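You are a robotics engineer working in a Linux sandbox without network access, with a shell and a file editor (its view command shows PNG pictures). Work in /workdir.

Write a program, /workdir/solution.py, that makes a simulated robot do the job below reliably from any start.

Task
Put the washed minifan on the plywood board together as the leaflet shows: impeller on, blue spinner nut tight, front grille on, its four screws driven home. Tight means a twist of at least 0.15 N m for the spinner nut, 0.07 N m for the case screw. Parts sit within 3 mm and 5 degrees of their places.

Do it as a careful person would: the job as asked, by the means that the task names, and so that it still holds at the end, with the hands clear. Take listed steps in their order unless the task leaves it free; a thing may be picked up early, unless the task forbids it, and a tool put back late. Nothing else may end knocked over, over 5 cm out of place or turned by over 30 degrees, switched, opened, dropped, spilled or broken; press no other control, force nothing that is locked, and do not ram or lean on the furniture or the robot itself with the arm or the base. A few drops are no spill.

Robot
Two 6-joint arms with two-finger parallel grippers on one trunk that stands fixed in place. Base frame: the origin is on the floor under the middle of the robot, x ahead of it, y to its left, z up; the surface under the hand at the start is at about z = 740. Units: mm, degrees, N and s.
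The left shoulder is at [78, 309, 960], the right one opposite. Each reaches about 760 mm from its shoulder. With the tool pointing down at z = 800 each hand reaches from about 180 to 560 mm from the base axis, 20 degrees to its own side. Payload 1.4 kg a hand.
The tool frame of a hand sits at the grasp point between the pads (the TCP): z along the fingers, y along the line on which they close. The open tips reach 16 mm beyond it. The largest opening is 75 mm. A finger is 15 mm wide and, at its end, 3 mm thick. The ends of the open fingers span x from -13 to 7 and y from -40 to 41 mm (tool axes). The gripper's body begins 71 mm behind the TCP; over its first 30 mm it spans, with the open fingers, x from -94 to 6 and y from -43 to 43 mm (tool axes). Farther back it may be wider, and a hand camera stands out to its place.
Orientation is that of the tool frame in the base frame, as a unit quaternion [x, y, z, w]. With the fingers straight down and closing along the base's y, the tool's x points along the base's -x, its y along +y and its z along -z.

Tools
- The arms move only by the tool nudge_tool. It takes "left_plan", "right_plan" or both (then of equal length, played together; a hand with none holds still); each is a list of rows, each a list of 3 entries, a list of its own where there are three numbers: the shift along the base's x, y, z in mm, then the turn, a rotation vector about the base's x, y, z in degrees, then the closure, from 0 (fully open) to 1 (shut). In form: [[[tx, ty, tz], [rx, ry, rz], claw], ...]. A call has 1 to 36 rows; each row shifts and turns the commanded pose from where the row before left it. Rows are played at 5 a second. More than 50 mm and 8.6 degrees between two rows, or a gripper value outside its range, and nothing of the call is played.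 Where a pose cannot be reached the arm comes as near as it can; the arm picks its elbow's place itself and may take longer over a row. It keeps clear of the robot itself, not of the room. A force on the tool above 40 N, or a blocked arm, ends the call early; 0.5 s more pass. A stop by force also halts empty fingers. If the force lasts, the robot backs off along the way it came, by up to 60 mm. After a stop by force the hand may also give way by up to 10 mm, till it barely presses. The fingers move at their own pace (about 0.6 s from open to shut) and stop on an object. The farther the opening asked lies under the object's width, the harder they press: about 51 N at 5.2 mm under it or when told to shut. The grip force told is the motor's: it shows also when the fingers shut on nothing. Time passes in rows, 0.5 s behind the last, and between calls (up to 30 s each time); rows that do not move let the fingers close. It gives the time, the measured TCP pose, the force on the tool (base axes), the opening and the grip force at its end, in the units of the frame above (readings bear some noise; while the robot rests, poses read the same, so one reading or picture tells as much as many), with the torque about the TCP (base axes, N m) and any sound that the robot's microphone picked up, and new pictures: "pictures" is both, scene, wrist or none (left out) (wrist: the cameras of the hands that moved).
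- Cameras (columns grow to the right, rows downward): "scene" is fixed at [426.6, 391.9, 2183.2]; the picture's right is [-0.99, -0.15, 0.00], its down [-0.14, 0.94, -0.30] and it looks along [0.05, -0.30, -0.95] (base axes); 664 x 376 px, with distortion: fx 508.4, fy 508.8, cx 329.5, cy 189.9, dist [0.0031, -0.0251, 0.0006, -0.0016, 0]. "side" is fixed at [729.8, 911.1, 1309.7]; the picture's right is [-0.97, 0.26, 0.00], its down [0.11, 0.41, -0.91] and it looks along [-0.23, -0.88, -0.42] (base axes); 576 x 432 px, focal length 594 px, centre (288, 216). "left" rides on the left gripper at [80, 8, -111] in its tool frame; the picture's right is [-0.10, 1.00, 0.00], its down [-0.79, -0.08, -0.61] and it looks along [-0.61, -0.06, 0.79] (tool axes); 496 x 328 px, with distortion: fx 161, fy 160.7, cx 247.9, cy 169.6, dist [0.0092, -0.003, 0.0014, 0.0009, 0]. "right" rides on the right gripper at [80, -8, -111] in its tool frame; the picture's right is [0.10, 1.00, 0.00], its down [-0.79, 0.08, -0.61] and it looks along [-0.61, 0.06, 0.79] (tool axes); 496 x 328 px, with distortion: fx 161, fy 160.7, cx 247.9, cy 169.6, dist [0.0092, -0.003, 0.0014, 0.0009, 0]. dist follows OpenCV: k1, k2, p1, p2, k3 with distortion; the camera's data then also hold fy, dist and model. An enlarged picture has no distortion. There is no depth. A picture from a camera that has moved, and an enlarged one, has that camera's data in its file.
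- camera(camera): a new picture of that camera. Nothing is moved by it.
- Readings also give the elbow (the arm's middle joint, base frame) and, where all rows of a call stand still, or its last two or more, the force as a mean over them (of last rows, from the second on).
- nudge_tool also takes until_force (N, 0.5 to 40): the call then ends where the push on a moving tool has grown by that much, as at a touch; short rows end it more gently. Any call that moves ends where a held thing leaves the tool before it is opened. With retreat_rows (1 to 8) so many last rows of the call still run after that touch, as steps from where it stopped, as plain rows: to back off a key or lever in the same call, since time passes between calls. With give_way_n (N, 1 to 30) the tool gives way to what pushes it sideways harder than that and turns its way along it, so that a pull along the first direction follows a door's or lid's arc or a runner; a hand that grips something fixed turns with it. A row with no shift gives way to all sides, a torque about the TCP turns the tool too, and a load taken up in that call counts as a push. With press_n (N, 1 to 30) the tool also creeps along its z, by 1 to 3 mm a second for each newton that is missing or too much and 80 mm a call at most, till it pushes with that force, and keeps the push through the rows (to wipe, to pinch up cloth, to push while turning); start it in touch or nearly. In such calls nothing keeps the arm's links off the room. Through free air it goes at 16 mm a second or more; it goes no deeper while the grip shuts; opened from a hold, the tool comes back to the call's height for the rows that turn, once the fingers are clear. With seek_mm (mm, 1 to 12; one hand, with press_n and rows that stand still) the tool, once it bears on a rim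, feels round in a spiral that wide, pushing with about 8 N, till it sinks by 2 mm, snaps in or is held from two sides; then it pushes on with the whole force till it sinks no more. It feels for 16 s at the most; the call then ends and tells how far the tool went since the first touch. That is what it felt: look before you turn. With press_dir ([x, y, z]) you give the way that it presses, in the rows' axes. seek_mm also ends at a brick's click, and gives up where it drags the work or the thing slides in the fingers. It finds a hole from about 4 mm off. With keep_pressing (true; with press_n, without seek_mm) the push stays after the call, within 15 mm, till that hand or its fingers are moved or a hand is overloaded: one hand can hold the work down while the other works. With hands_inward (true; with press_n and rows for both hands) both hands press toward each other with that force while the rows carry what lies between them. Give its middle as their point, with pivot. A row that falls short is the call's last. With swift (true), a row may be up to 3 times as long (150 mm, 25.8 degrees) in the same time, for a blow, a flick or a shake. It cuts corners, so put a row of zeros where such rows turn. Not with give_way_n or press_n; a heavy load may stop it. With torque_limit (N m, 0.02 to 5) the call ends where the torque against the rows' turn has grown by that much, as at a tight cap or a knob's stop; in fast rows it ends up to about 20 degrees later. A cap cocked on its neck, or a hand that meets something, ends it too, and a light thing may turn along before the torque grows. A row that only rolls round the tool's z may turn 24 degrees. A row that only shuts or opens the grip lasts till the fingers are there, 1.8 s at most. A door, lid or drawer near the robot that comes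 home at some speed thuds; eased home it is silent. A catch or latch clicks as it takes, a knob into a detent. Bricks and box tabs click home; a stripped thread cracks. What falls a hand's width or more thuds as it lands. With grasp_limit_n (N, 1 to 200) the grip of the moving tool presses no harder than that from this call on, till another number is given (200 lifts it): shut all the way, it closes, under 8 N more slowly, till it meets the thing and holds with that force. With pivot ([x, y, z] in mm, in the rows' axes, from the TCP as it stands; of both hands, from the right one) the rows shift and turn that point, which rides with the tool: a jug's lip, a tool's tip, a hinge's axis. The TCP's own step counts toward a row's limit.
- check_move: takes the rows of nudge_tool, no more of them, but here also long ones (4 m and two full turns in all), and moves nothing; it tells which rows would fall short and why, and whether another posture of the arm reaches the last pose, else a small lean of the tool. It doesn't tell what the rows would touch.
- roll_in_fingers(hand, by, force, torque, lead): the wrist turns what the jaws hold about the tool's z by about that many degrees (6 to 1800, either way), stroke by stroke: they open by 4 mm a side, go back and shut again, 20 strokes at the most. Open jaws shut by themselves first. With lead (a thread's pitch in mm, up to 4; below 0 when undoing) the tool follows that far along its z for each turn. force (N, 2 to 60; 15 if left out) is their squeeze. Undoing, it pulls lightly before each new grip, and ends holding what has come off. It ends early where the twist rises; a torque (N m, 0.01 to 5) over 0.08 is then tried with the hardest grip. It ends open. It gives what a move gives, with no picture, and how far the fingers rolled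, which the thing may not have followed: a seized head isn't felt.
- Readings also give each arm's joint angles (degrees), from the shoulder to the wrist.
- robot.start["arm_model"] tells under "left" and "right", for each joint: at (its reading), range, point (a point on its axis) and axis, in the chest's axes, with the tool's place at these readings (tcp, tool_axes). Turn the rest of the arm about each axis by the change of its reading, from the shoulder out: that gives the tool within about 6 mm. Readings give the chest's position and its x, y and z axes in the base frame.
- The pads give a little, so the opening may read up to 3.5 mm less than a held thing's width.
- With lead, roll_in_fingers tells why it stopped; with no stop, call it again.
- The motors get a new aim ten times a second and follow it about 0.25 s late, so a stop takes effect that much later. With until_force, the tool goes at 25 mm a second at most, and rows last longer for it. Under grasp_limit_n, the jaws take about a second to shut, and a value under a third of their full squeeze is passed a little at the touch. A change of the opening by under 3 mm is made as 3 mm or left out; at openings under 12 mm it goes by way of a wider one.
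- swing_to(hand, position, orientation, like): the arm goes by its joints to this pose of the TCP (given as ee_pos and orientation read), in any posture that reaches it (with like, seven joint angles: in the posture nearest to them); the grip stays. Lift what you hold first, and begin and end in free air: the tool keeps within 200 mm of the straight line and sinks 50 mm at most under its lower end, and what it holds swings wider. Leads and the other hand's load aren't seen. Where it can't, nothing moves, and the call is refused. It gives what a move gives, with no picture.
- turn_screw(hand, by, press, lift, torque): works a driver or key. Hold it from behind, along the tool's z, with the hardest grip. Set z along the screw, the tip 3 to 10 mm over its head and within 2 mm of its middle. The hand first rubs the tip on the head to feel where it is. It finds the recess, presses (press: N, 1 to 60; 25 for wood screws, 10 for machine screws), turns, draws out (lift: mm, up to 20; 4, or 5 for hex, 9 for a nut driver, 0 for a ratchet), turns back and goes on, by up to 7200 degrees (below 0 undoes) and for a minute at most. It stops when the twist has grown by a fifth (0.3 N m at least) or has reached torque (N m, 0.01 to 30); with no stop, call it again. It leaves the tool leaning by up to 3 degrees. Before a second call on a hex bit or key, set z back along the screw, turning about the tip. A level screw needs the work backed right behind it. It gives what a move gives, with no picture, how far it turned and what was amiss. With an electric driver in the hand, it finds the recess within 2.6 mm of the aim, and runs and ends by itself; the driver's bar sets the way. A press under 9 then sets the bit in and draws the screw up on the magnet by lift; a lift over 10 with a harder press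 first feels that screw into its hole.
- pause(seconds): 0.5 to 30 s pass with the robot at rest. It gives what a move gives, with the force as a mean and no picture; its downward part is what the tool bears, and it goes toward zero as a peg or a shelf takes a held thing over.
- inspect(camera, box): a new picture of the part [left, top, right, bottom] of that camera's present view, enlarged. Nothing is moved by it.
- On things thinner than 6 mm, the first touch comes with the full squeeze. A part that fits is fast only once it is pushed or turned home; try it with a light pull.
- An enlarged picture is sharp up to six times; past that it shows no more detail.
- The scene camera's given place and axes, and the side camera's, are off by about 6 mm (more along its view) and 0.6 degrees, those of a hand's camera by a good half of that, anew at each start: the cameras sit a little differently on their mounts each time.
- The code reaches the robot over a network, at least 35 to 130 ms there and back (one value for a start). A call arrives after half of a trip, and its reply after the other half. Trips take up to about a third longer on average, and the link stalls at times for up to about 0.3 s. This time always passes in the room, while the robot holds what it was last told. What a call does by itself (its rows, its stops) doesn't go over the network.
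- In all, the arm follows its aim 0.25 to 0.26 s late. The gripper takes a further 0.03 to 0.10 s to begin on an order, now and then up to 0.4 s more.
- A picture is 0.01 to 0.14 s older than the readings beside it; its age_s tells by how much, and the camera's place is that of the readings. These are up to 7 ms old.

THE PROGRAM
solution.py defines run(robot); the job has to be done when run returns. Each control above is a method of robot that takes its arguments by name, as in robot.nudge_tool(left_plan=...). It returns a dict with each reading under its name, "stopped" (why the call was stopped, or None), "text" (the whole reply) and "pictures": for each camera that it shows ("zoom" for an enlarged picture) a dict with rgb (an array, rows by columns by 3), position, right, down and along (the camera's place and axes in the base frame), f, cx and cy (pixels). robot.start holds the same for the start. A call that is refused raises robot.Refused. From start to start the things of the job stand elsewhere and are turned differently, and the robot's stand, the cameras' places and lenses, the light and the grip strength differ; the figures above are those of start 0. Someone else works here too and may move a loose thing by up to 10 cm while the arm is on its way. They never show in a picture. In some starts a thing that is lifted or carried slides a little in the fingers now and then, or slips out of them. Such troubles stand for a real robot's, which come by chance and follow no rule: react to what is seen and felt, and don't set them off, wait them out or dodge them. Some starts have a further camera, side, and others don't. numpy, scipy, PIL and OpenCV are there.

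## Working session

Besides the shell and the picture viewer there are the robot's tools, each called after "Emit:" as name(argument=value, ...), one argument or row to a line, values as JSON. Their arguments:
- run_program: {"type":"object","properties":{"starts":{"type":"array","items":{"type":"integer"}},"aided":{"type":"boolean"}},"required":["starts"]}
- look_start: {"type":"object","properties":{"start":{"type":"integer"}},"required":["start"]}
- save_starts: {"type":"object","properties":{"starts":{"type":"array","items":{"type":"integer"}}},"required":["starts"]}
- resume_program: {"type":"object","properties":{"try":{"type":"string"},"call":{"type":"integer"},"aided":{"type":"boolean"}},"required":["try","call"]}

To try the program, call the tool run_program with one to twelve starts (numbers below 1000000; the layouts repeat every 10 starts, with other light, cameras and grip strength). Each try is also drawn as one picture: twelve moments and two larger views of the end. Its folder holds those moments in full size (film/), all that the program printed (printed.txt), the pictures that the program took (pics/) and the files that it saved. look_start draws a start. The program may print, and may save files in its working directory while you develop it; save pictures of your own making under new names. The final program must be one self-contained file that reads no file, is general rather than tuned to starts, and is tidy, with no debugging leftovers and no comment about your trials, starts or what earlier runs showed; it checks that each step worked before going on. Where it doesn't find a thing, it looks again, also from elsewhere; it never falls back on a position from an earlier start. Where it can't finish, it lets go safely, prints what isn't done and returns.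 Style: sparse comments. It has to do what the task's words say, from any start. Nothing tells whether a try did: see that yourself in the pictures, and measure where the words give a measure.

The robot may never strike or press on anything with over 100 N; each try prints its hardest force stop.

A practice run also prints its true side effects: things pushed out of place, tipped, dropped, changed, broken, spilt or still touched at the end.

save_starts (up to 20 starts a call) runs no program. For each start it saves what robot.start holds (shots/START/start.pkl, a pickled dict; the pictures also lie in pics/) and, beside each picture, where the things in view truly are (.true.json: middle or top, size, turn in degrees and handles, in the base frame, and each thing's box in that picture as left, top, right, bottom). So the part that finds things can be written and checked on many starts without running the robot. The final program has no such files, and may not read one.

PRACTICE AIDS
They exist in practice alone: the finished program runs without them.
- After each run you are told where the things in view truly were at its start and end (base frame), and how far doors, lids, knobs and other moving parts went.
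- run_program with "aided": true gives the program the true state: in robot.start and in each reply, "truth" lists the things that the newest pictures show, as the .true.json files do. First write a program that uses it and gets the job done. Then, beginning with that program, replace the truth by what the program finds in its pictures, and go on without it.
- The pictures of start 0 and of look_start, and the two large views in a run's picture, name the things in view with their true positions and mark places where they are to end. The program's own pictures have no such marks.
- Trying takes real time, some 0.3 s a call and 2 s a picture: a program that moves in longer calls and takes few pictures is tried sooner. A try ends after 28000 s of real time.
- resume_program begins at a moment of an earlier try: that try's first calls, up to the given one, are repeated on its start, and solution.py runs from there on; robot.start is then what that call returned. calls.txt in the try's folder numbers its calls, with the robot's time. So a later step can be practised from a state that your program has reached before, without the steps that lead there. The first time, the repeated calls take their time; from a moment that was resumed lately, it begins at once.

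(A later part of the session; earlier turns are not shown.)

```bash
cd /workdir && cat src/a_geom.py src/b_vision.py src/c_parts.py
```

```text
from contextlib import suppress
from itertools import cycle, islice

import cv2
import numpy as np
from scipy.spatial.transform import Rotation

# Units: mm, degrees, N. A pose is a 4 x 4 matrix.
X, Y, Z = np.eye(3)


def norm(v):
    return float(np.linalg.norm(v))


def unit(v):
    return np.asarray(v, float) / np.linalg.norm(v, axis=-1, keepdims=True)


def rot(v):
    return cv2.Rodrigues(np.radians(np.asarray(v, float)))[0]


def rotvec(R):
    return np.degrees(Rotation.from_matrix(R[:3, :3]).as_rotvec())


def pose(p=(0, 0, 0), R=np.eye(3)):
    T = np.eye(4)
    T[:3, :3], T[:3, 3] = R, p
    return T


def shift(x=0, y=0, z=0):
    return pose((x, y, z))


def spin(angle):
    return pose(R=rot(Z * angle))


def inv(T):
    return np.linalg.inv(T)


def at(T, points):
    return np.asarray(points, float) @ T[:3, :3].T + T[:3, 3]


def stepped(T, x):
    return T @ pose(x[:3], rot(x[3:]))


def offset(A, B):
    """The shift and turn, in the axes of A, that lead from A to B."""
    D = inv(A) @ B
    return np.r_[D[:3, 3], rotvec(D)]


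def heading(v):
    return float(np.degrees(np.arctan2(v[1], v[0])))


def between(a, b):
    return float(np.degrees(np.arccos(np.clip(unit(a) @ unit(b), -1, 1))))


def wrap(angle, period=360):
    return (angle + period / 2) % period - period / 2


def slopes(function, n, step=0.01):
    """The Jacobian of a function of n numbers, at zero."""
    zero = function(np.zeros(n))
    return np.stack([(function(step * e) - zero) / step for e in np.eye(n)], -1)


def spread(*deviations):
    """A pose's covariance from deviations along and about its axes: two numbers, or six."""
    return np.diag(np.repeat(deviations, 6 // len(deviations)) ** 2.0)


def carried(doubt, T):
    """The covariance of G @ T, given that of G."""
    slope = slopes(lambda x: offset(T, stepped(np.eye(4), x) @ T), 6)
    return slope @ doubt @ slope.T


def leaning(yaw, lean):
    """Tool axes with level jaws, the fingers leaning from straight down toward yaw."""
    return rot(Z * yaw) @ rot(-Y * lean) @ np.diag([-1.0, 1, -1])


# ---------------------------------------------------------------- pictures

TONES = {
    "light": lambda r, g, b: r + g + b + 40,
    "dark": lambda r, g, b: -(r + g + b + 40),
    "yellow": lambda r, g, b: np.maximum(np.minimum(r, g) - b, 0) + 15,
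    "blue": lambda r, g, b: np.maximum(b - r + 20, 0) + 25,
    "orange": lambda r, g, b: np.maximum(r - 1.2 * g, 0) + 15,
    "white": lambda r, g, b: 100 * (b + 10) / (r + 10),
    "metal": lambda r, g, b: -(r + 40) ** 1.35 / (b + 40),
}


class Shot:
    """An undistorted picture with its camera's pose."""

    def __init__(self, picture, camera=None):
        self.rgb = np.asarray(picture["rgb"], np.float32)
        self.f, self.centre = picture["f"], np.array([picture["cx"], picture["cy"]])
        if camera is None:
            axes = np.column_stack([picture[k] for k in ("right", "down", "along")])
            camera = pose(picture["position"], Rotation.from_matrix(axes).as_matrix())
        self.camera = camera
        self.free = np.ones(self.rgb.shape[:2], np.uint8)
        self.cache = {}

    def local(self, points):
        return (points - self.camera[:3, 3]) @ self.camera[:3, :3]

    def pixel(self, points):
        q = self.local(points)
        return self.centre + self.f * q[..., :2] / np.maximum(q[..., 2:], 1)

    def ray(self, pixel):
        d = (np.asarray(pixel, float) - self.centre) / self.f
        return np.concatenate([d, np.ones_like(d[..., :1])], -1) @ self.camera[:3, :3].T

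    def on_plane(self, pixel, frame, z):
        """Where the pixel's ray meets the height z of frame, in that frame."""
        eye, d = at(inv(frame), self.camera[:3, 3]), self.ray(pixel) @ frame[:3, :3]
        return eye + d * (z - eye[2]) / d[..., 2:]

    def hide(self, points):
        hull = cv2.convexHull(np.clip(self.pixel(points), -3000, 3000).astype(np.int32))
        cv2.fillConvexPoly(self.free, hull, 0)

    def hide_gripper(self, T, gap):
        for hull in gripper_hulls(gap):
            self.hide(at(T, hull))

    def sees(self, pixel):
        u, v = np.round(pixel[..., 0]).astype(int), np.round(pixel[..., 1]).astype(int)
        h, w = self.free.shape
        return (u > 2) & (u < w - 3) & (v > 2) & (v < h - 3) & (self.free[v.clip(0, h - 1), u.clip(0, w - 1)] > 0)

    def tone(self, name, blur=0.7):
        """A grey picture in which one kind of surface stands out."""
        if (name, blur) not in self.cache:
            self.cache[name, blur] = cv2.GaussianBlur(TONES[name](*np.moveaxis(self.rgb, 2, 0)), (0, 0), blur)
        return self.cache[name, blur]


class Ground:
    """A shot redrawn from straight above, at one height of a frame, 2 mm to a cell."""

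    def __init__(self, shot, frame, z, half_x, half_y):
        x, y = np.meshgrid(np.arange(-half_x, half_x, 2.0), np.arange(-half_y, half_y, 2.0))
        self.points = np.dstack([x, y, np.full_like(x, z)])
        pixel = shot.pixel(at(frame, self.points))
        self.seen = shot.sees(pixel)
        self.r, self.g, self.b = np.moveaxis(sample(shot.rgb, pixel), 2, 0) + 1

    def yellow(self):
        return self.seen & (self.b < 0.45 * self.g) & (self.g > 0.72 * self.r) & (self.g > 50)

    def pale(self):
        """Less coloured than the wood round it."""
        tint = self.b / self.r
        wood = self.seen & (tint > 0.35) & (abs(self.points[..., :2]) < BOARD_SIZE / 2).all(2)
        return self.seen & (tint > 1.17 * np.percentile(tint[wood if wood.any() else self.seen], 45))

    def white(self):
        return self.pale() & (self.b < 1.25 * self.r) & (self.b > 0.8 * np.median(self.b[self.seen]))

    def black(self):
        return self.pale() & (self.r < 0.6 * np.median(self.r[self.seen]))

    def blue(self):
        return self.seen & (self.b > 1.6 * self.r) & (self.b > 1.1 * self.g)

    def blobs(self, mask, area, bridge):
        """The middle and the heading of each patch of about this area, the likeliest first."""
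        mask = cv2.morphologyEx(mask.astype(np.uint8), cv2.MORPH_OPEN, np.ones((2, 2), np.uint8))
        mask = cv2.morphologyEx(mask, cv2.MORPH_CLOSE, np.ones((bridge // 2 | 1,) * 2, np.uint8))
        _, labels, stats, _ = cv2.connectedComponentsWithStats(mask)
        misfit = abs(np.log(4 * stats[:, 4] / area))
        for k in (k for k in np.argsort(misfit) if k and misfit[k] < 1.2):
            points = self.points[labels == k]
            yield points.mean(0), heading(np.linalg.eigh(np.cov(points[:, :2].T))[1][:, 1])

    def peaks(self, mask, radius, count):
        """The places round which the mask is densest, each with the share of the disc that it fills."""
        disc = cv2.getStructuringElement(cv2.MORPH_ELLIPSE, (int(radius) | 1,) * 2).astype(np.float32)
        share = cv2.filter2D(mask.astype(np.float32), -1, disc / disc.sum(), borderType=cv2.BORDER_CONSTANT)
        for _ in range(count):
            best = np.unravel_index(share.argmax(), share.shape)
            yield self.points[best], float(share[best])
            share[np.linalg.norm(self.points - self.points[best], axis=2) < 1.4 * radius] = 0


def sample(image, pixel):
    pixel = np.asarray(pixel, np.float32)
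    flat = pixel.reshape(-1, pixel.shape[-2], 2)
    out = cv2.remap(image, flat[..., 0], flat[..., 1], cv2.INTER_LINEAR, borderMode=cv2.BORDER_REPLICATE)
    return out.reshape(pixel.shape[:-1] + image.shape[2:])


class Outline:
    """Points on a thing's edges. At each, its tone falls toward the direction out."""

    def __init__(self, eye):
        self.eye, self.parts = eye, []

    def add(self, points, along, out, tone, signed=True, weight=1.0, keep=None):
        shown = slice(None) if keep is None else keep(points)
        points, along, out = (np.broadcast_to(a, points.shape)[shown] for a in (points, along, out))
        n = len(points)
        self.parts.append((points, along, out, np.full(n, tone, "U8"), np.full(n, signed), np.full(n, weight)))

    def ring(self, centre, radius, n, tone, side=0, hole=False, slope=0.0, **how):
        """side: 1 for the half that faces the eye, -1 for the other half."""
        a = (np.arange(n) + 0.5) * 2 * np.pi / n
        out = np.c_[np.cos(a), np.sin(a), 0 * a]
        points = np.asarray(centre, float) + radius * out
        shown = side * np.einsum("ij,ij->i", self.eye - points, out + slope * Z) >= 0
        self.add(points[shown], np.cross(Z, out[shown]), out[shown] * (-1 if hole else 1), tone, **how)

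    def line(self, a, b, n, out, tone, **how):
        self.add(np.linspace(a, b, n), unit(np.subtract(b, a)), np.asarray(out, float), tone, **how)

    def flanks(self, centre, radius, z0, z1, n, tone, upper=None, **how):
        """The two side lines of an upright cylinder, or of a cone with another upper radius."""
        centre = np.array([centre[0], centre[1], 0.0])
        toward = (self.eye - centre) * (1, 1, 0)
        if norm(toward) > 1.2 * radius:
            for sign in (1, -1):
                out = rot(Z * sign * np.degrees(np.arccos(radius / norm(toward)))) @ unit(toward)
                self.line(centre + radius * out + z0 * Z, centre + (upper or radius) * out + z1 * Z, n, out, tone, **how)

    def band(self, z, radius, n, tone, out, **how):
        """The line between two colours round an upright cylinder, as far as it faces the eye."""
        a = np.radians(heading(self.eye) + np.linspace(-55, 55, n // 2))
        radial = np.c_[np.cos(a), np.sin(a), 0 * a]
        self.add(radius * radial + z * Z, np.cross(Z, radial), out, tone, **how)


def in_sight(eye, points, centre, radius, z0, z1, inner=0.0):
    """Whether the lines from the eye to the points pass clear of an upright cylinder or tube."""
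    heights = np.linspace(z0, z1, 6)[:, None]
    t = (heights - points[:, 2]) / (eye[2] - points[:, 2])
    r = np.linalg.norm(points[:, :2] + t[..., None] * (eye - points)[:, :2] - centre[:2], axis=2)
    return ~((t > 1e-4) & (r < radius) & (r >= inner)).any(0)


class Edges:
    """An outline as one shot shows it with the thing at a given pose."""

    def __init__(self, shot, model, T, margin=0):
        outline = Outline(at(inv(T), shot.camera[:3, 3]))
        model(outline)
        points, along, out, tone, signed, weight = (np.concatenate(a) for a in zip(*outline.parts))
        pixel = shot.pixel(at(T, points))
        tangent = shot.pixel(at(T, points + 0.1 * along)) - pixel + 1e-9
        normal = unit(tangent[:, ::-1] * (1, -1))
        normal *= np.sign(((shot.pixel(at(T, points + 0.1 * out)) - pixel) * normal).sum(1) + 1e-12)[:, None]
        size = np.array(shot.free.shape[::-1])
        shown = (abs(pixel - size / 2) < size / 2 + margin).all(1) if margin else shot.sees(pixel)
        self.points, self.pixel, self.normal = points[shown], pixel[shown], normal[shown]
        self.tone, self.signed, self.weight = tone[shown], signed[shown], weight[shown]

    def fall(self, shot, pixel, span, blur):
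        """How much the tone falls across each edge at pixel[edge, candidate]: as it is, and as a share of it."""
        inside, outside = np.ones((2,) + pixel.shape[:2], np.float32)
        for name in set(self.tone):
            k = self.tone == name
            image, step = shot.tone(name, blur), self.normal[k, None] * span
            inside[k], outside[k] = sample(image, pixel[k] - step), sample(image, pixel[k] + step)
        fall = np.where(self.signed[:, None], inside - outside, abs(inside - outside)) * shot.sees(pixel)
        return fall, 2 * fall / abs(inside + outside)

    def nearest(self, shot, reach):
        """The offset of the best edge along each normal, whether there is one, and its contrast."""
        s = np.arange(-reach - 1, reach + 1.01, 0.5)
        g, contrast = self.fall(shot, self.pixel[:, None] + self.normal[:, None] * s[:, None], 1.0, 0.7)
        peak = (g[:, 1:-1] >= g[:, :-2]) & (g[:, 1:-1] > g[:, 2:]) & (contrast[:, 1:-1] > 0.03)
        merit = peak * np.tanh(contrast[:, 1:-1] / 0.25) * np.exp(-(s[1:-1] / reach) ** 2)
        k, i = merit.argmax(1) + 1, np.arange(len(g))
        a, b, c = g[i, k - 1], g[i, k], g[i, k + 1]
        return s[k] + 0.25 * (a - c) / np.minimum(a - 2 * b + c, -1e-6), merit.max(1) > 0, contrast[i, k]


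class Fit:
    """The pose of an outline in a shot, from a guess and its covariance. score is the share of edges found."""

    def __init__(self, shot, model, guess, doubt, tries=4):
        self.shot, self.model, self.guess, self.doubt = shot, model, guess, doubt
        self.pose, self.score, self.merit, self.count = guess, 0.0, -np.inf, 0
        self.information = np.zeros((6, 6))
        for start in self.starts(tries):
            self.refine(start)

    def starts(self, tries):
        """Draws poses from the covariance and slides each over the picture."""
        shot, found = self.shot, []
        first = Edges(shot, self.model, self.guess, 40)
        if len(first.points) < 8:
            return []
        middle = first.points.mean(0)
        slope = slopes(lambda x: shot.pixel(at(stepped(self.guess, x), middle)), 6)
        scatter = slope @ self.doubt @ slope.T + 0.5 * np.eye(2)
        gain = self.doubt @ slope.T @ np.linalg.inv(scatter)
        reach = 3 * np.sqrt(scatter.diagonal().max())
        blur = float(np.clip(np.ceil(reach / 20), 1, 3))
        line = np.arange(-min(reach // blur, 45), min(reach // blur, 45) + 1) * blur
        grid = np.stack(np.meshgrid(line, line), -1).reshape(-1, 2)
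        far = (grid @ np.linalg.inv(scatter) * grid).sum(1)
        grid, far = grid[far < 10], far[far < 10]
        draws = np.random.default_rng(0).multivariate_normal(np.zeros(6), self.doubt, tries)
        draws[0] = 0
        for x in draws - draws @ slope.T @ gain.T:
            edges = Edges(shot, self.model, stepped(self.guess, x), 40)
            if len(edges.points) < 8:
                continue
            contrast = edges.fall(shot, edges.pixel[:, None] + grid, blur, blur)[1]
            merit = edges.weight @ np.tanh(contrast / 0.25) * np.exp(-far / 40)
            for _ in range(2):
                best = merit.argmax()
                found.append((merit[best], stepped(self.guess, x + gain @ grid[best])))
                merit[np.linalg.norm(grid - grid[best], axis=1) < 3 * blur] = -1e9
        return [self.guess] + [T for _, T in sorted(found, key=lambda item: -item[0])[:2 + tries // 3]]

    def refine(self, T):
        shot, prior = self.shot, np.linalg.inv(self.doubt)
        for reach in (7, 6, 4.5, 3.5, 2.5, 2, 1.5):
            edges = Edges(shot, self.model, T)
            if len(edges.points) < 8:
                return
            away, found, contrast = edges.nearest(shot, reach)
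            slope = slopes(lambda x: (shot.pixel(at(stepped(T, x), edges.points)) * edges.normal).sum(1), 6)
            x, noise = np.zeros(6), max(reach / 4, 0.5)
            before, link = offset(self.guess, T), slopes(lambda x: offset(self.guess, stepped(T, x)), 6)
            for _ in range(4):
                w = found * edges.weight / (1 + ((away - slope @ x) / noise) ** 2) / noise ** 2 / 3
                information = slope.T @ (w[:, None] * slope)
                x = np.linalg.solve(information + link.T @ prior @ link, slope.T @ (w * away) - link.T @ prior @ before)
            T = stepped(T, x)
        close = found * np.exp(-((away - slope @ x) / 1.2) ** 2) * edges.weight
        merit = close @ np.tanh(abs(contrast) / 0.15) - 0.5 * before @ prior @ before
        if merit > self.merit:
            self.pose, self.merit, self.information = T, merit, information
            self.score, self.count = close.sum() / edges.weight.sum(), len(close)


# ---------------------------------------------------------------- the parts
# Each part's frame has z up and its origin on the axis.

HOLES = 76.1 * np.array([[-1, 1, 0], [1, 1, 0], [1, -1, 0], [-1, -1, 0]])
HOLDERS = np.array([[174, -126, -70], [220, -126, -70], [174, -76, -70], [220, -76, -70.0]])
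TABLE, BOARD, RIM_HEIGHT = 740.0, 14.0, 87.0
BOARD_SIZE = np.array([740, 330])
SCREW, STANDING = 18.5, 11.6


def posts(o):
    """The board's posts and the bosses in them, in the cage's frame."""
    clear = lambda p: in_sight(o.eye, p, 0 * Z, 100, -60, 12)
    for hole in HOLES:
        o.flanks(hole, 16, -30, -80, 8, "dark", keep=clear)
        o.ring(hole - 85 * Z, 16, 16, "dark", side=1, keep=clear, weight=0.5)


def cage(o):
    """Origin at the height of the rim's top."""
    off_bosses = lambda p: np.linalg.norm(p[:, None, :2] - HOLES[:, :2], axis=2).min(1) > 18
    outside = lambda p: (np.hypot(p[:, 0], p[:, 1]) > 99) & in_sight(o.eye, p, 0 * Z, 93, -60, 0)
    o.ring((0, 0, 0), 80, 90, "yellow", side=1, hole=True)
    o.ring((0, 0, 0), 80, 90, "light", side=-1, hole=True)
    o.ring((0, 0, 0), 92, 100, "yellow", side=-1, keep=off_bosses)
    o.ring((0, 0, 0), 92, 100, "light", side=1, keep=off_bosses)
    o.ring((0, 0, -8), 91, 60, "yellow", side=1, keep=off_bosses, weight=0.5)
    o.ring((0, 0, -8), 80, 50, "yellow", side=-1, hole=True, weight=0.5)
    for hole in HOLES:
        o.ring(hole - 0.6 * Z, 2.2, 8, "light", hole=True)
        o.ring(hole - 1.5 * Z, 12, 20, "yellow", side=-1, keep=outside)
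        o.ring(hole - 1.5 * Z, 12, 20, "light", side=1, keep=outside, weight=0.5)
        o.flanks(hole, 12, -4, -14, 3, "yellow", keep=outside)
    posts(o)


def holders(o):
    """The pegs in which the screws stand, in the cage's frame."""
    for top in HOLDERS:
        o.flanks(top, 9, top[2] - 2, top[2] - 14, 6, "dark")
        o.ring(top - 17 * Z, 9, 20, "dark", side=1)
        o.ring(top, 9, 20, "dark", side=-1, keep=lambda p: in_sight(o.eye, p, top, 5.5, top[2] + 5, top[2] + 12))


def grille(o):
    """Origin where the cage has its own once the grille is on."""
    clear = lambda p: in_sight(o.eye, p, 0 * Z, 98, 3, 14) & (np.hypot(p[:, 0], p[:, 1]) > 101)
    past_knob = lambda p: in_sight(o.eye, p, 0 * Z, 23, 16, 33)
    o.ring((0, 0, 15), 79.8, 90, "yellow", hole=True, keep=past_knob)
    o.ring((0, 0, 15), 94, 90, "yellow", keep=past_knob, signed=False, weight=0.5)
    o.ring((0, 0, 10), 99, 90, "yellow", side=1, slope=1, keep=past_knob, signed=False, weight=0.5)
    o.ring((0, 0, 32.3), 17, 24, "yellow", hole=True)
    o.ring((0, 0, 32.3), 4.7, 10, "blue")
    for hole in HOLES:
        o.ring(hole + 5 * Z, 2.9, 10, "light", hole=True, side=-1, keep=clear)
        o.ring(hole + 3 * Z, 26, 36, "yellow", side=-1, keep=clear, weight=2)
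        o.ring(hole - 2 * Z, 26, 36, "yellow", side=1, keep=clear, weight=2)


def ear(o):
    """One of the grille's ears, with the origin moved under its hole and x pointing outward."""
    axis = -norm(HOLES[0]) * X
    clear = lambda p: in_sight(o.eye, p, axis, 97, 3, 15) & (np.linalg.norm((p - axis)[:, :2], axis=1) > 101)
    o.ring(5 * Z, 2.9, 24, "light", hole=True, side=-1, keep=clear, weight=2)
    o.ring(6 * Z, 3.9, 24, "light", hole=True, side=1, keep=clear)
    o.ring(6 * Z, 23, 72, "yellow", side=-1, slope=1, keep=clear, signed=False)
    o.ring(3 * Z, 26, 72, "yellow", side=1, slope=1, keep=clear, signed=False)
    o.ring(-2 * Z, 26, 72, "yellow", side=1, keep=clear, signed=False)
    o.ring(axis + 15 * Z, 79.8, 200, "yellow", hole=True, weight=0.5)


def impeller(o):
    """Origin under the hub."""
    o.ring((0, 0, 30), 4.3, 24, "light", hole=True, weight=2)
    o.ring((0, 0, 28.5), 16.2, 40, "light", side=1, signed=False)
    o.ring((0, 0, 28.5), 16.2, 40, "light", side=-1, signed=False, weight=0.5)
    o.flanks(0 * Z, 16.2, 17, 27, 8, "light", signed=False, weight=0.5)


def nut(o):
    """Origin under the nut."""
    o.ring((0, 0, 19), 12, 36, "blue", side=-1, slope=-2)
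    o.ring((0, 0, 19), 12, 36, "light", side=1, signed=False, weight=0.3)
    o.flanks(0 * Z, 13.8, 3, 13, 10, "blue")
    o.ring((0, 0, 2.2), 13.8, 36, "blue", side=1)


def head(o):
    """A screw has its origin in its tip."""
    o.ring(SCREW * Z, 2.85, 24, "light", hole=True)
    o.ring(SCREW * Z, 3.65, 24, "light", side=1)
    o.ring((SCREW - 1) * Z, 4.4, 24, "white", side=-1, weight=0.5)


def head_on_ear(o):
    head(o)
    o.ring((SCREW - 1) * Z, 4.45, 32, "white")


def shank(o, radius, tone, end):
    past_head = lambda p: in_sight(o.eye, p, 0 * Z, 4.8, SCREW - 5, SCREW)
    o.flanks(0 * Z, radius, 1.5, SCREW - 7, 14, tone, keep=past_head)
    o.band(*end, tone, -Z, keep=past_head)


def screw_over_ear(o):
    shank(o, 2.5, "white", (1, 2.5, 24))
    o.ring(SCREW * Z, 2.85, 24, "light", hole=True, weight=0.5)


def fallen_screw(o):
    """Lying, its sides mirror the wood, and only a narrower core looks grey."""
    if unit(o.eye)[2] > 0.8:
        shank(o, 2.5, "metal", (0.3, 2, 16))
        o.ring((SCREW - 1) * Z, 4.4, 24, "metal", side=-1)
        o.ring(SCREW * Z, 2.85, 16, "light", hole=True, weight=0.5)
    else:
        shank(o, 1.5, "metal", (0.3, 1.6, 10))
        o.flanks(0 * Z, 3.3, SCREW - 4, SCREW - 1.2, 4, "metal")
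        o.band(SCREW - 0.8, 4.2, 16, "metal", Z)


def screw_in_holder(o):
    top = SCREW - STANDING
    head(o)
    o.flanks(0 * Z, 2.5, top + 1, top + 4, 4, "white")
    o.flanks(0 * Z, 9, top - 2.4, top - 14.4, 10, "dark")
    o.ring((top - 17) * Z, 9, 24, "dark", side=1)
    o.ring(top * Z, 9, 24, "dark", side=-1, keep=lambda p: in_sight(o.eye, p, 0 * Z, 5.5, SCREW - 6, SCREW + 1))


def driver_tip(o):
    """Origin in the tip, z toward the handle."""
    off_handle = lambda p: in_sight(o.eye, p, 0 * Z, 14, 103, 190)
    o.flanks(0 * Z, 2.9, 4, 13, 8, "dark", upper=3)
    o.band(14, 3, 8, "dark", Z)
    o.flanks(0 * Z, 3, 16, 98, 20, "light", signed=False, weight=0.5, keep=off_handle)
    o.flanks(0 * Z, 13.2, 106, 123, 8, "orange")
    o.band(126.2, 13, 24, "orange", Z)


def screwdriver(o):
    driver_tip(o)
    o.flanks(0 * Z, 13.8, 129, 148, 8, "dark", upper=16.6)
    o.flanks(0 * Z, 16.9, 152, 186, 8, "dark")
    o.flanks(0 * Z, 16.6, 191, 196, 4, "orange", upper=15.6)
    o.band(189.5, 16, 24, "orange", -Z)


# A finger's edges as the hand's camera sees them: x, distance from the pad's plane, z (tool axes).
FINGER_BACK = np.array([[6, 3.15, 13], [6, 6, -3], [6, 7.4, -11], [6, 11.7, -22], [6, 18.75, -38]])
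FINGER_FACE = np.array([[-4.6, -0.1, 15], [-18.2, 0.2, 2], [-26.7, 0.7, -8], [-38, 1.5, -20], [-53.8, 3, -34]])


def open_fingers(o):
    for sign in (1, -1):
        place = lambda p: (np.asarray(p) + (0, 37.5, 0)) * (1, sign, 1)
        for edge, out in ((FINGER_BACK, sign * Y), (FINGER_FACE, -sign * Y)):
            for a, b in zip(edge, edge[1:]):
                o.line(place(a + 0.1 * (b - a)), place(b + 0.1 * (a - b)), 8, out, "dark")
        o.line(place((3, -0.1, 15)), place((-3.7, -0.1, 15)), 6, -sign * Y, "dark")
        o.line(place((6, 1.1, 15.5)), place((6, 1.9, 15.5)), 4, Z, "dark")


def gripper_hulls(gap):
    """Convex pieces that cover the gripper, in tool axes."""
    tip = [[8, -1, 17], [8, 4, 17], [-6, -1, 17], [8, 9, -11], [8, -1, -11], [-31, -0.5, -11]]
    root = [[8, 9, -11], [8, -1, -11], [-31, -0.5, -11], [8, 30, -58], [8, 30, -72], [8, -1, -72], [-80, 2, -58]]
    body = [[x, sign * y, z] for x in (-96, 14) for sign in (1, -1) for y, z in ((50, -66), (62, -110))]
    return [(np.array(piece) + (0, gap / 2, 0)) * (1, sign, 1) for piece in (tip, root) for sign in (1, -1)] + [np.array(body)]
```

```bash
cd /workdir && cat src/d_arm.py src/e_board.py
```

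```text
# ---------------------------------------------------------------- the arms
# Joints: turn, shoulder, elbow, wrist pitch, wrist side, roll.

SHOULDER, UPPER_ARM, FOREARM, WRIST, ELBOW_KINK = 20.0, 264.0, 252.2, 74.0, 13.76
WRIST_TO_TCP = np.array([44, 0, 166.3])
LOWEST = np.array([-148, -88, 2, -88, -88, -118])
HIGHEST = np.array([148, 118, 175, 88, 88, 118])
STIFFNESS = np.array([300, 450, 270, 12.5, 12, 12]) * 1000 / np.degrees(1) ** 2
MID_REACH = np.array([0, 25, 110, 45, 0, 0])
OPEN, FINGER_CORNER = 75.0, np.array([6, 0, 15.5])
# The hand but for its fingertips, from the camera round to the gripper's body: x, half width, z.
HAND_PROFILE = np.array([[101, 22, -119], [88, 22, -105], [40, 12, -120], [6, 50, -70], [6, 30, -38], [6, 19, -11],
                         [-29, 14, -11], [-75, 35, -55], [-80, 50, -58], [-105, 50, -58]])
HAND_HULL = np.vstack([np.linspace(HAND_PROFILE[:-1], HAND_PROFILE[1:], 3).reshape(-1, 3) * (1, y, 1) for y in np.linspace(-1, 1, 5)])
BEAM_EDGE = 125, 893


class Failed(Exception):
    pass


def forward(base, q):
    turn = rot(Z * q[0])
    upper, fore, wrist = (turn @ rot(Y * a) for a in (q[1], q[1] + q[2] - ELBOW_KINK, q[1] + q[2] + q[3]))
    R = wrist @ rot(-X * q[4]) @ rot(Z * q[5])
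    links = SHOULDER * turn[:, 0] + UPPER_ARM * upper[:, 2] + FOREARM * fore[:, 2] + WRIST * wrist[:, 2]
    return pose(base + links + R @ WRIST_TO_TCP, R)


def inverse(base, T):
    w = at(T, -WRIST_TO_TCP) - base
    turn = heading(w)
    w, R = w @ rot(Z * turn), rot(-Z * turn) @ T[:3, :3]
    pitch = heading((R[2, 2], R[0, 2])) % 360
    side = np.degrees(np.arcsin(R[1, 2]))
    r, _, h = w - WRIST * rot(Y * pitch)[:, 2] - SHOULDER * X
    bend = np.arccos(np.clip((r * r + h * h - UPPER_ARM ** 2 - FOREARM ** 2) / (2 * UPPER_ARM * FOREARM), -1, 1))
    shoulder = heading((h, r)) - heading((UPPER_ARM + FOREARM * np.cos(bend), FOREARM * np.sin(bend)))
    elbow = np.degrees(bend) + ELBOW_KINK
    roll = heading(rot(X * side) @ rot(-Y * pitch) @ R[:, 0])
    return np.array([turn, shoulder, elbow, pitch - shoulder - elbow, side, roll])


def joint_errors(q, bias):
    """How far the joints are from their readings q.

    bias holds six fixed offsets, which turn the tool but hardly shift it in mid reach, and the shift
    that is left there. Near full stretch the joints cannot make up for the offsets' whole shift.
    """
    q = np.r_[q[:2], max(q[2], ELBOW_KINK + 2), q[3:]]
    way = bias[6:] + (forward(0, MID_REACH) - forward(0, MID_REACH + bias[:6]))[:3, 3]
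    made_up = 1000 * (inverse(0, pose(way / 1000) @ forward(0, q)) - q)
    return bias[:6] + made_up * 8 / max(abs(made_up).max(), 8)


def off_trunk(T):
    """How far a hand with this pose stays from the beam that carries the arms."""
    return np.linalg.norm(np.maximum(at(T, HAND_HULL)[:, ::2] - BEAM_EDGE, 0), axis=1).min()


class Hand:
    """An arm with its gripper and camera.

    The joints' readings are off by some degrees. Each sight of the fan refines these errors and the
    board's pose (the cage's frame, x toward the screwdriver), and all poses here are corrected by them.
    """

    def __init__(self, robot, side):
        self.robot, self.side = robot, side
        start = robot.start
        self.base = np.add(start["chest position"], start["arm_model"][side]["point"][0] * (X + Y))
        self.bias, self.board, self.claw = np.zeros(9), shift(z=TABLE + BOARD + RIM_HEIGHT), 0.0
        self.doubt = np.diag(np.array([1, 1, 1, 4, 3, 4, 4, 4, 7, 300, 300, 1, 0.2, 0.2, 90]) ** 2)
        self.fan, self.load, self.homes = cage, None, {}
        self.take(start)
        self.aim = self.reading
        self.wide = Shot(start["pictures"][side])
        self.mount = inv(self.reading) @ self.wide.camera

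    def take(self, reply):
        self.reply = reply
        R = Rotation.from_quat(reply[self.side + "_orientation"]).as_matrix()
        self.reading = pose(reply[self.side + "_ee_pos"], R)
        self.joints = inverse(self.base, self.reading)
        self.gap = reply[self.side + "_finger_gap"]
        self.force, self.moment = np.array(reply[self.side + "_ft_force"]), np.array(reply[self.side + "_moment"])
        self.twist = self.moment[2]

    @property
    def pose(self):
        return self.true_pose(self.joints, self.bias)

    def true_pose(self, q, bias):
        return forward(self.base, q + joint_errors(q, bias))

    def angles(self, T):
        """What the joints read when the hand truly has this pose."""
        q = true = inverse(self.base, T)
        for _ in range(5):
            q = true - joint_errors(q, self.bias)
        return q

    def room(self, T, bend=8):
        """The degrees that the nearest joint has left at this pose, if the elbow is to keep this bend."""
        q = self.angles(T)
        stretch = min(q[2], inverse(self.base, T)[2]) - ELBOW_KINK - bend
        return min((q - LOWEST).min(), (HIGHEST - q).min(), stretch)

    def pushing(self, T, point, force):
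        """The pose to aim at so that the soft joints, held at T, push with this force at a point of the hand."""
        q = self.angles(T)
        lever = slopes(lambda x: at(forward(self.base, q + x), point), 6)
        return self.true_pose(q + force @ lever / STIFFNESS, self.bias)

    def catch_up(self, share):
        """Takes a share of the joints' present lag into account in all later moves."""
        self.aim = stepped(self.aim, share * offset(self.aim, self.reading))

    def toward(self, point):
        return heading(np.asarray(point) - self.base)

    def rows(self, goals, pace):
        rows, last = [], self.aim
        for goal in goals:
            aim = forward(self.base, self.angles(goal))
            way, turn = aim[:3, 3] - last[:3, 3], rotvec(aim @ inv(last))
            n = int(max(np.ceil(norm(way) / pace[0]), np.ceil(norm(turn) / pace[1]), 1))
            rows, last = rows + n * [[(way / n).tolist(), (turn / n).tolist(), self.claw]], aim
        return rows, last

    def move(self, *goals, gap=None, pace=(30, 8), rest=0, **how):
        """Goes through the poses in straight lines. Returns why it was stopped, or None."""
        self.claw = self.claw if gap is None else 1 - gap / OPEN
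        rows, self.aim = self.rows(goals, pace)
        rows += rest * [[[0, 0, 0], [0, 0, 0], self.claw]]
        for first in range(0, len(rows), 36):
            self.take(self.robot.nudge_tool(**{self.side + "_plan": rows[first:first + 36]}, **how))
            stopped = self.reply["stopped"] or ("out of reach" if "out of reach" in self.reply["text"] else None)
            if stopped:
                self.aim = self.reading
                return stopped
        return None

    def settle(self, goal, point=0 * Z, within=0.6):
        """Brings a point of the hand to its place, although the joints lag. Eases off where it bears on something."""
        for _ in range(5):
            miss = (at(self.pose, point) - at(goal, point)) * (1, 1, 0.5)
            if self.force[2] > 8:
                self.move(shift(z=2 * max(miss[2], 0)) @ goal)
                break
            if max(norm(miss), norm(offset(self.pose, goal)[3:])) < within:
                break
            self.aim = self.reading
            if self.move(goal, pace=(10, 4)):
                break

    def lower(self, goal):
        """Comes down to the goal, at the last in small steps, or as far as it can without bearing on something."""
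        for z in (6, 3, 0):
            if self.move(shift(z=z) @ goal, pace=(5, 4), rest=1) or self.force[2] > 10:
                break

    def can(self, *goals):
        """Whether the arm can go through the poses without meeting its limits or the trunk."""
        if min(map(self.room, goals)) < 2 or min(map(off_trunk, goals)) < 16:
            return False
        route = self.route(goals[0], 80)[:-1]
        rows, _ = self.rows(route[::len(route) // 15 + 1] + list(goals), (500, 120))
        return "fall short" not in self.robot.check_move(**{self.side + "_plan": rows[:36]})["text"]

    def clear(self, T):
        """Whether the hand stays off the board and the fan, with its knob, rim and ears, at this pose."""
        p = at(inv(self.board) @ T, HAND_HULL)
        r, ear = np.hypot(p[:, 0], p[:, 1]), np.linalg.norm(abs(p[:, :2]) - HOLES[1, :2], axis=1)
        zones = [(r < 70) & (self.fan is cage), r < 35, r < 108, ear < 34]
        return (p[:, 2] > np.select(zones, [-30, 35, 19, 11], 5 - RIM_HEIGHT)).all()

    def shot(self, point=None, radius=0.0):
        """A picture of a ball round the point, or of the whole view, with the gripper masked."""
        self.wide.camera = self.pose @ self.mount
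        size = np.array(self.wide.free.shape[::-1])
        middle, half = size / 2, size / 2
        if point is not None:
            depth = max(self.wide.local(point)[2], 30)
            half = size * np.clip(self.wide.f * radius * norm(self.wide.local(point)) / depth ** 2 / size[1], 1 / 12, 0.5)
            middle = np.clip(self.wide.pixel(point), half, size - half)
        box = [int(round(a)) for a in np.r_[middle - half, middle + half]]
        shot = Shot(self.robot.inspect(camera=self.side, box=box)["pictures"]["zoom"], self.wide.camera)
        shot.hide_gripper(self.pose, self.gap)
        return shot

    def viewpoint(self, point, distance, lean=0, aside=0, askance=0):
        """A pose over the fan and off the trunk, near this lean, from which the camera sees the point clear of the fingers."""
        for more in sorted(range(-40, 61, 5), key=abs):
            R = leaning(self.toward(point) + aside, lean + more)
            T = pose(point - distance * R @ rot(-Y * 16)[:, 2], rot(Z * askance) @ R) @ pose(-self.mount[:3, 3])
            T = shift(max(190 - (T @ self.mount)[0, 3], 0), 0, max(self.board[2, 3] + 62 - T[2, 3], 0)) @ T
            if self.room(T, 22) > 2 and self.clear(T) and self.can(T):
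                return T
        return None

    def raised(self, T, height):
        """T at least this high over the rim and with its load over all things, drawn in as far as the reach asks."""
        p = at(inv(self.board) @ T, np.vstack([HAND_HULL, self.load.hull]) if self.load else HAND_HULL)
        under = np.interp(np.hypot(p[:, 0], p[:, 1]), (140, 210), (42, -42)) - p[:, 2]
        T = shift(z=max(self.board[2, 3] + height - T[2, 3], under.max(), 0)) @ T
        for _ in range(15):
            if inverse(self.base, T)[2] < ELBOW_KINK + 15:
                T = pose(10 * unit((self.base - T[:3, 3]) * (X + Y))) @ T
        return self.true_pose(np.clip(self.angles(T), LOWEST + 2, HIGHEST - 2), self.bias)

    def route(self, goal, height):
        a, b = (inverse(self.base, self.raised(T, height)) for T in (self.pose, goal))
        steps = np.linspace(a, b, int(abs(b - a).max() / (4 if self.load else 15)) + 2)
        return [self.raised(forward(self.base, q), height) for q in steps] + [goal]

    def travel(self, goal, height=80, gap=None):
        """Up, across and down to the goal, through free air. Ends early if the load falls."""
        for more in (0, 60, 120):
            self.aim = self.reading
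            stopped = self.move(*self.route(goal, height + more), gap=gap, rest=1)
            if not stopped or "left the tool" in stopped:
                return stopped or self.settle(goal, within=5)
            self.move(shift(40, 0, 20) @ self.pose)
        raise Failed(f"the {self.side} arm was stopped on its way: {stopped}")

    def release(self, opening):
        """Takes the strain off the joints, opens the fingers and draws them off upward."""
        self.load = None
        self.move(shift(z=-1) @ self.pose)
        self.move(gap=opening, rest=1)
        self.move(shift(z=15) @ self.pose, shift(z=45) @ self.pose, pace=(8, 4))

    def park(self, height=170):
        yaw = np.sign(self.base[1]) * 30
        self.travel(self.raised(pose((self.base + 300 * rot(Z * yaw)[:, 0]) * (X + Y), leaning(yaw, 10)), height))

    def seen_with(self, x, T):
        """Where T on the board would show if the offsets and the board's pose were off by x."""
        true = self.true_pose(self.joints, self.bias + x[:9])
        return self.pose @ inv(true) @ stepped(self.board, x[9:]) @ inv(self.board) @ T

    def doubt_of(self, T):
        slope = slopes(lambda x: offset(T, self.seen_with(x, T)), 15)
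        return slope @ self.doubt @ slope.T + spread(1.5, 0.3)

    def learn(self, seen, information):
        """Takes in a sight of the board's frame."""
        noise = np.linalg.inv(information + 1e-4 * np.eye(6)) + spread(0.8, 0.15)
        misfit = lambda x: offset(seen, self.seen_with(x, self.board))
        x = np.zeros(15)
        for _ in range(4):
            slope = slopes(lambda dx: misfit(x + dx), 15)
            gain = self.doubt @ slope.T @ np.linalg.inv(slope @ self.doubt @ slope.T + noise)
            x = gain @ (slope @ x - misfit(x))
        self.bias, self.board = self.bias + x[:9], stepped(self.board, x[9:])
        self.doubt = self.doubt - gain @ slope @ self.doubt + np.diag(6 * [0.03 ** 2] + 3 * [0.2 ** 2] + 6 * [0])
        self.doubt = (self.doubt + self.doubt.T) / 2

    def expect_board(self, board, shifted, turned):
        """Forgets where on the table the board lies, but for this guess."""
        self.board = board
        for k, deviation in ((9, shifted), (10, shifted), (14, turned)):
            self.doubt[k], self.doubt[:, k] = 0, 0
            self.doubt[k, k] = deviation ** 2

    def find_camera(self):
        """Corrects the camera's place on the hand by the open fingers, seen against a light ground."""
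        fit = Fit(self.bare_shot(), open_fingers, self.pose, spread(3, 0.3), 8)
        if fit.score > 0.75:
            self.mount = inv(fit.pose) @ self.pose @ self.mount
        return fit.score > 0.75

    def bare_shot(self):
        shot = self.shot(at(self.pose, (0, 0, 0)), 38)
        shot.free[:] = 1
        return shot


# ---------------------------------------------------------------- the board
# The fan stands at the edge of the arms' reach, so the board is drawn nearer for the work and pushed back after it.

DRIVER_LEAN, DRIVER_REACH, DRIVER_SWING = 70, 157.0, 50
PEG, OFF_TRUNK = HOLDERS[0], 220


def look_from(hand, point, *view):
    view = hand.viewpoint(point, *view)
    if view is not None:
        hand.travel(view, gap=OPEN)
    return view is not None


def sight(hand, tries=6, radius=140):
    """Looks at the fan on the board from where the hand is. Returns its pose as seen, or None."""
    shot = hand.shot(at(hand.board, -25 * Z), radius)
    if hand.load:
        shot.hide(at(hand.pose, hand.load.hull))
    fit = Fit(shot, hand.fan, hand.board, hand.doubt_of(hand.board), tries)
    if fit.score < 0.6 or fit.count < 100:
        return None
    hand.learn(fit.pose, fit.information)
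    return fit.pose


def inspect_fan(hand, *views):
    """Sights the fan from the given distances, leans and sides, and from others where that fails."""
    wanted, seen = max(len(views), 1), None
    for view in (*views, (270, 10, 0), (270, 30, 25), (270, 30, -25), (350, 20, 0)):
        if wanted and look_from(hand, hand.board[:3, 3], *view):
            found = sight(hand, 24, 160)
            if found is None:
                hand.expect_board(hand.board, 40, 10)
            else:
                seen, wanted = found, wanted - 1
    if seen is None:
        raise Failed("the fan is not to be seen")
    return seen


def search_cage(hand, shot):
    level = shift(z=hand.board[2, 3])
    middle = level @ pose(hand.base * (X + Y) + 550 * unit(hand.pose[:3, 2] * (X + Y)))
    ground, best = Ground(shot, middle, -30, 450, 450), None
    for point, share in ground.peaks(ground.yellow(), 90, 4):
        for yaw in (0, 30, 60) if share > 0.2 and (best is None or best.score < 0.72) else ():
            hand.expect_board(middle @ pose(point * (X + Y), rot(Z * yaw)), 25, 10)
            fit = Fit(shot, cage, hand.board, hand.doubt_of(hand.board), 15)
            if fit.count > 150 and (best is None or fit.score > best.score):
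                best = fit
    return best if best and best.score > 0.6 else None


def find_board(hand):
    """Finds the cage, and by the grille beside it which way the board lies."""
    ahead = hand.toward((600, 0, 0))
    for aside, out in ((0, 430), (30, 400), (-30, 400), (0, 300), (60, 350)):
        yaw = ahead + aside
        place = (hand.base + out * rot(Z * yaw)[:, 0]) * (X + Y) + (hand.board[2, 3] + 230) * Z
        hand.travel(pose(place, leaning(yaw, 35)), 200, gap=OPEN)
        shot = hand.shot()
        fit = search_cage(hand, shot)
        if fit is None:
            continue
        ground = Ground(shot, fit.pose, -70, 360, 360)
        ways = [a for a in (0, 90, 180, 270) if abs(wrap(heading(fit.pose[:3, 1]) + a)) < 85]
        shares = [ground.yellow()[np.linalg.norm((ground.points - rot(Z * a) @ (-255 * X))[..., :2], axis=2) < 90].mean()
                  for a in ways]
        if max(shares) > 0.25:
            seen = fit.pose @ spin(ways[np.argmax(shares)])
            hand.expect_board(pose(seen[:3, 3] * (X + Y) + hand.board[2, 3] * Z, rot(Z * heading(seen[:3, 0]))), 60, 10)
            hand.learn(seen, np.linalg.inv(spread(3, 1)))
            return
    raise Failed("the board with the cage was not found")


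def calibrate(hand):
    for point in ((40, -130, -87), (200, -20, -87), (-150, -100, -87)):
        place = at(hand.board, point)
        R = leaning(hand.toward(place), 15)
        hand.travel(hand.raised(pose(place - R @ (hand.mount[:3, 3] + 400 * rot(-Y * 32)[:, 2]), R), 120), gap=OPEN)
        if hand.find_camera():
            return inspect_fan(hand, (270, 30, -30), (270, 30, 30), (380, 45, 0))
    raise Failed(f"the {hand.side} camera does not show the fingers clearly")


def gripping(point, yaw, lean):
    """The pose with the fingers' lowest corners level with the point and their pads over it."""
    R = leaning(yaw, lean)
    return pose(point - min(6 - lean / 8, 4) * rot(Z * yaw)[:, 0] - R @ FINGER_CORNER, R)


def drawn(way):
    """How the board moves, in its own axes, when its peg is drawn this way."""
    turn = np.degrees(np.cross(PEG, way)[2] / (235 ** 2 + PEG[:2] @ PEG[:2]))
    return pose(PEG + way) @ spin(turn) @ pose(-PEG)


def working_room(left, right, way):
    """The degrees that the arms have to spare once the board is drawn this way, less if its end comes near the trunk."""
    board = right.board @ drawn(way)
    heads, knobs = at(board, HOLES + 30 * Z), at(board, [[-250, 0, -20], [0, 0, 60]])
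    return min(*(right.room(pose(p + DRIVER_REACH * Z, leaning(right.toward(p) + swing, DRIVER_LEAN)), 24)
                 for p in heads for swing in (-DRIVER_SWING, DRIVER_SWING)),
               *(right.room(gripping(p + 30 * Z, right.toward(p), 42)) for p in heads),
               *(left.room(pose(p, leaning(left.toward(p), 42))) for p in knobs),
               (at(board, (330, -55, 0))[0] - OFF_TRUNK) / 3)


def peg_grip(hand, start, run):
    """A grip on the peg with which the arm can move it along the run, or None."""
    for aside in (0, 30, -30, 60, -60):
        for lean in (15, 25, 0, 35, 45, -15):
            T = gripping(start, hand.toward(start + run / 2) + aside, lean)
            if hand.clear(T) and hand.can(shift(z=40) @ T, T, pose(run + 15 * unit(run)) @ T, pose(run + 50 * Z) @ T):
                return T
    return None


def grip_peg(hand, run):
    """Takes the board by one of its pegs. False if the arm could not move it along the run."""
    middle = lambda: at(hand.board, HOLDERS.mean(0))
    find = lambda: Fit(hand.shot(middle(), 70), holders, hand.board, hand.doubt_of(hand.board), 12)
    for aside in (0, 30, -30, 0):
        fit = find() if look_from(hand, middle(), 230, 10, aside) else None
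        if fit is None or fit.score < 0.6:
            hand.expect_board(hand.board, 40, 10)
            inspect_fan(hand)
            continue
        start = at(fit.pose, PEG - 12 * Z)
        grip = peg_grip(hand, start, run)
        if grip is None:
            return False
        hand.travel(shift(z=40) @ grip, 0, gap=38)
        fit = find()
        grip = pose((fit.score > 0.5) * (at(fit.pose, PEG - 12 * Z) - start)) @ grip
        hand.move(shift(z=30) @ grip, grip, pace=(8, 4), rest=1)
        hand.settle(grip, within=1.5)
        hand.move(gap=0, rest=1, grasp_limit_n=200)
        if 13 < hand.gap < 21:
            return True
        hand.release(38)
    raise Failed("the board could not be taken by its peg")


def slide_board(hand, way):
    """Slides the board this way in its own axes, or part of it, as hard as it takes, and looks where it has got to."""
    runs = (share * hand.board[:3, :3] @ way * (X + Y) for share in (1, 0.75, 0.5))
    run = next((run for run in runs if grip_peg(hand, run)), None)
    if run is None:
        raise Failed("the board's peg is out of reach")
    before, moved, force = hand.pose, 0 * Z, 6 * unit(run) + 3 * Z
    for _ in range(16):
        goal = moved + min(norm(run - moved), 30) * unit(run - moved)
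        hand.move(hand.pushing(pose(goal) @ before, 0 * Z, force), pace=(6, 3))
        moved = (hand.pose[:3, 3] - before[:3, 3]) * (X + Y)
        force += (goal - moved) / 8 + (norm(run - moved) < 30) * unit(run)
        if hand.gap < 13 or (run - moved) @ unit(run) < 5 or norm(force) > 30:
            break
    doubt = (12, 4) if hand.gap > 13 else (50, 12)
    hand.release(38)
    hand.expect_board(hand.board @ drawn(moved @ hand.board[:3, :3] * (X + Y)), *doubt)
    inspect_fan(hand)


def draw_board(left, right):
    """Finds the board and draws it just as near as the work needs."""
    left.park()
    find_board(right)
    calibrate(right)
    right.homes["board"] = right.board
    ways = [np.array([x, -y, 0.0]) for x in range(-10, 181, 10) for y in range(-20, 111, 10) if x or y]
    for least in (-4, -6, -8, -10):
        if working_room(left, right, 0 * Z) < least:
            way = max(ways, key=lambda way: min(working_room(left, right, way), 3) - norm(way) / 50)
            slide_board(right, way + 3 * unit(way))
    left.expect_board(right.board, 15, 3)


def return_board(hand):
    for play in (12, 12, 16, 20, 25, 30):
        way = (at(inv(hand.board) @ hand.homes.get("board", hand.board), PEG) - PEG) * (X + Y)
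        if norm(way) < play:
            return
        slide_board(hand, way)
    raise Failed("the board does not go back to its place")
```

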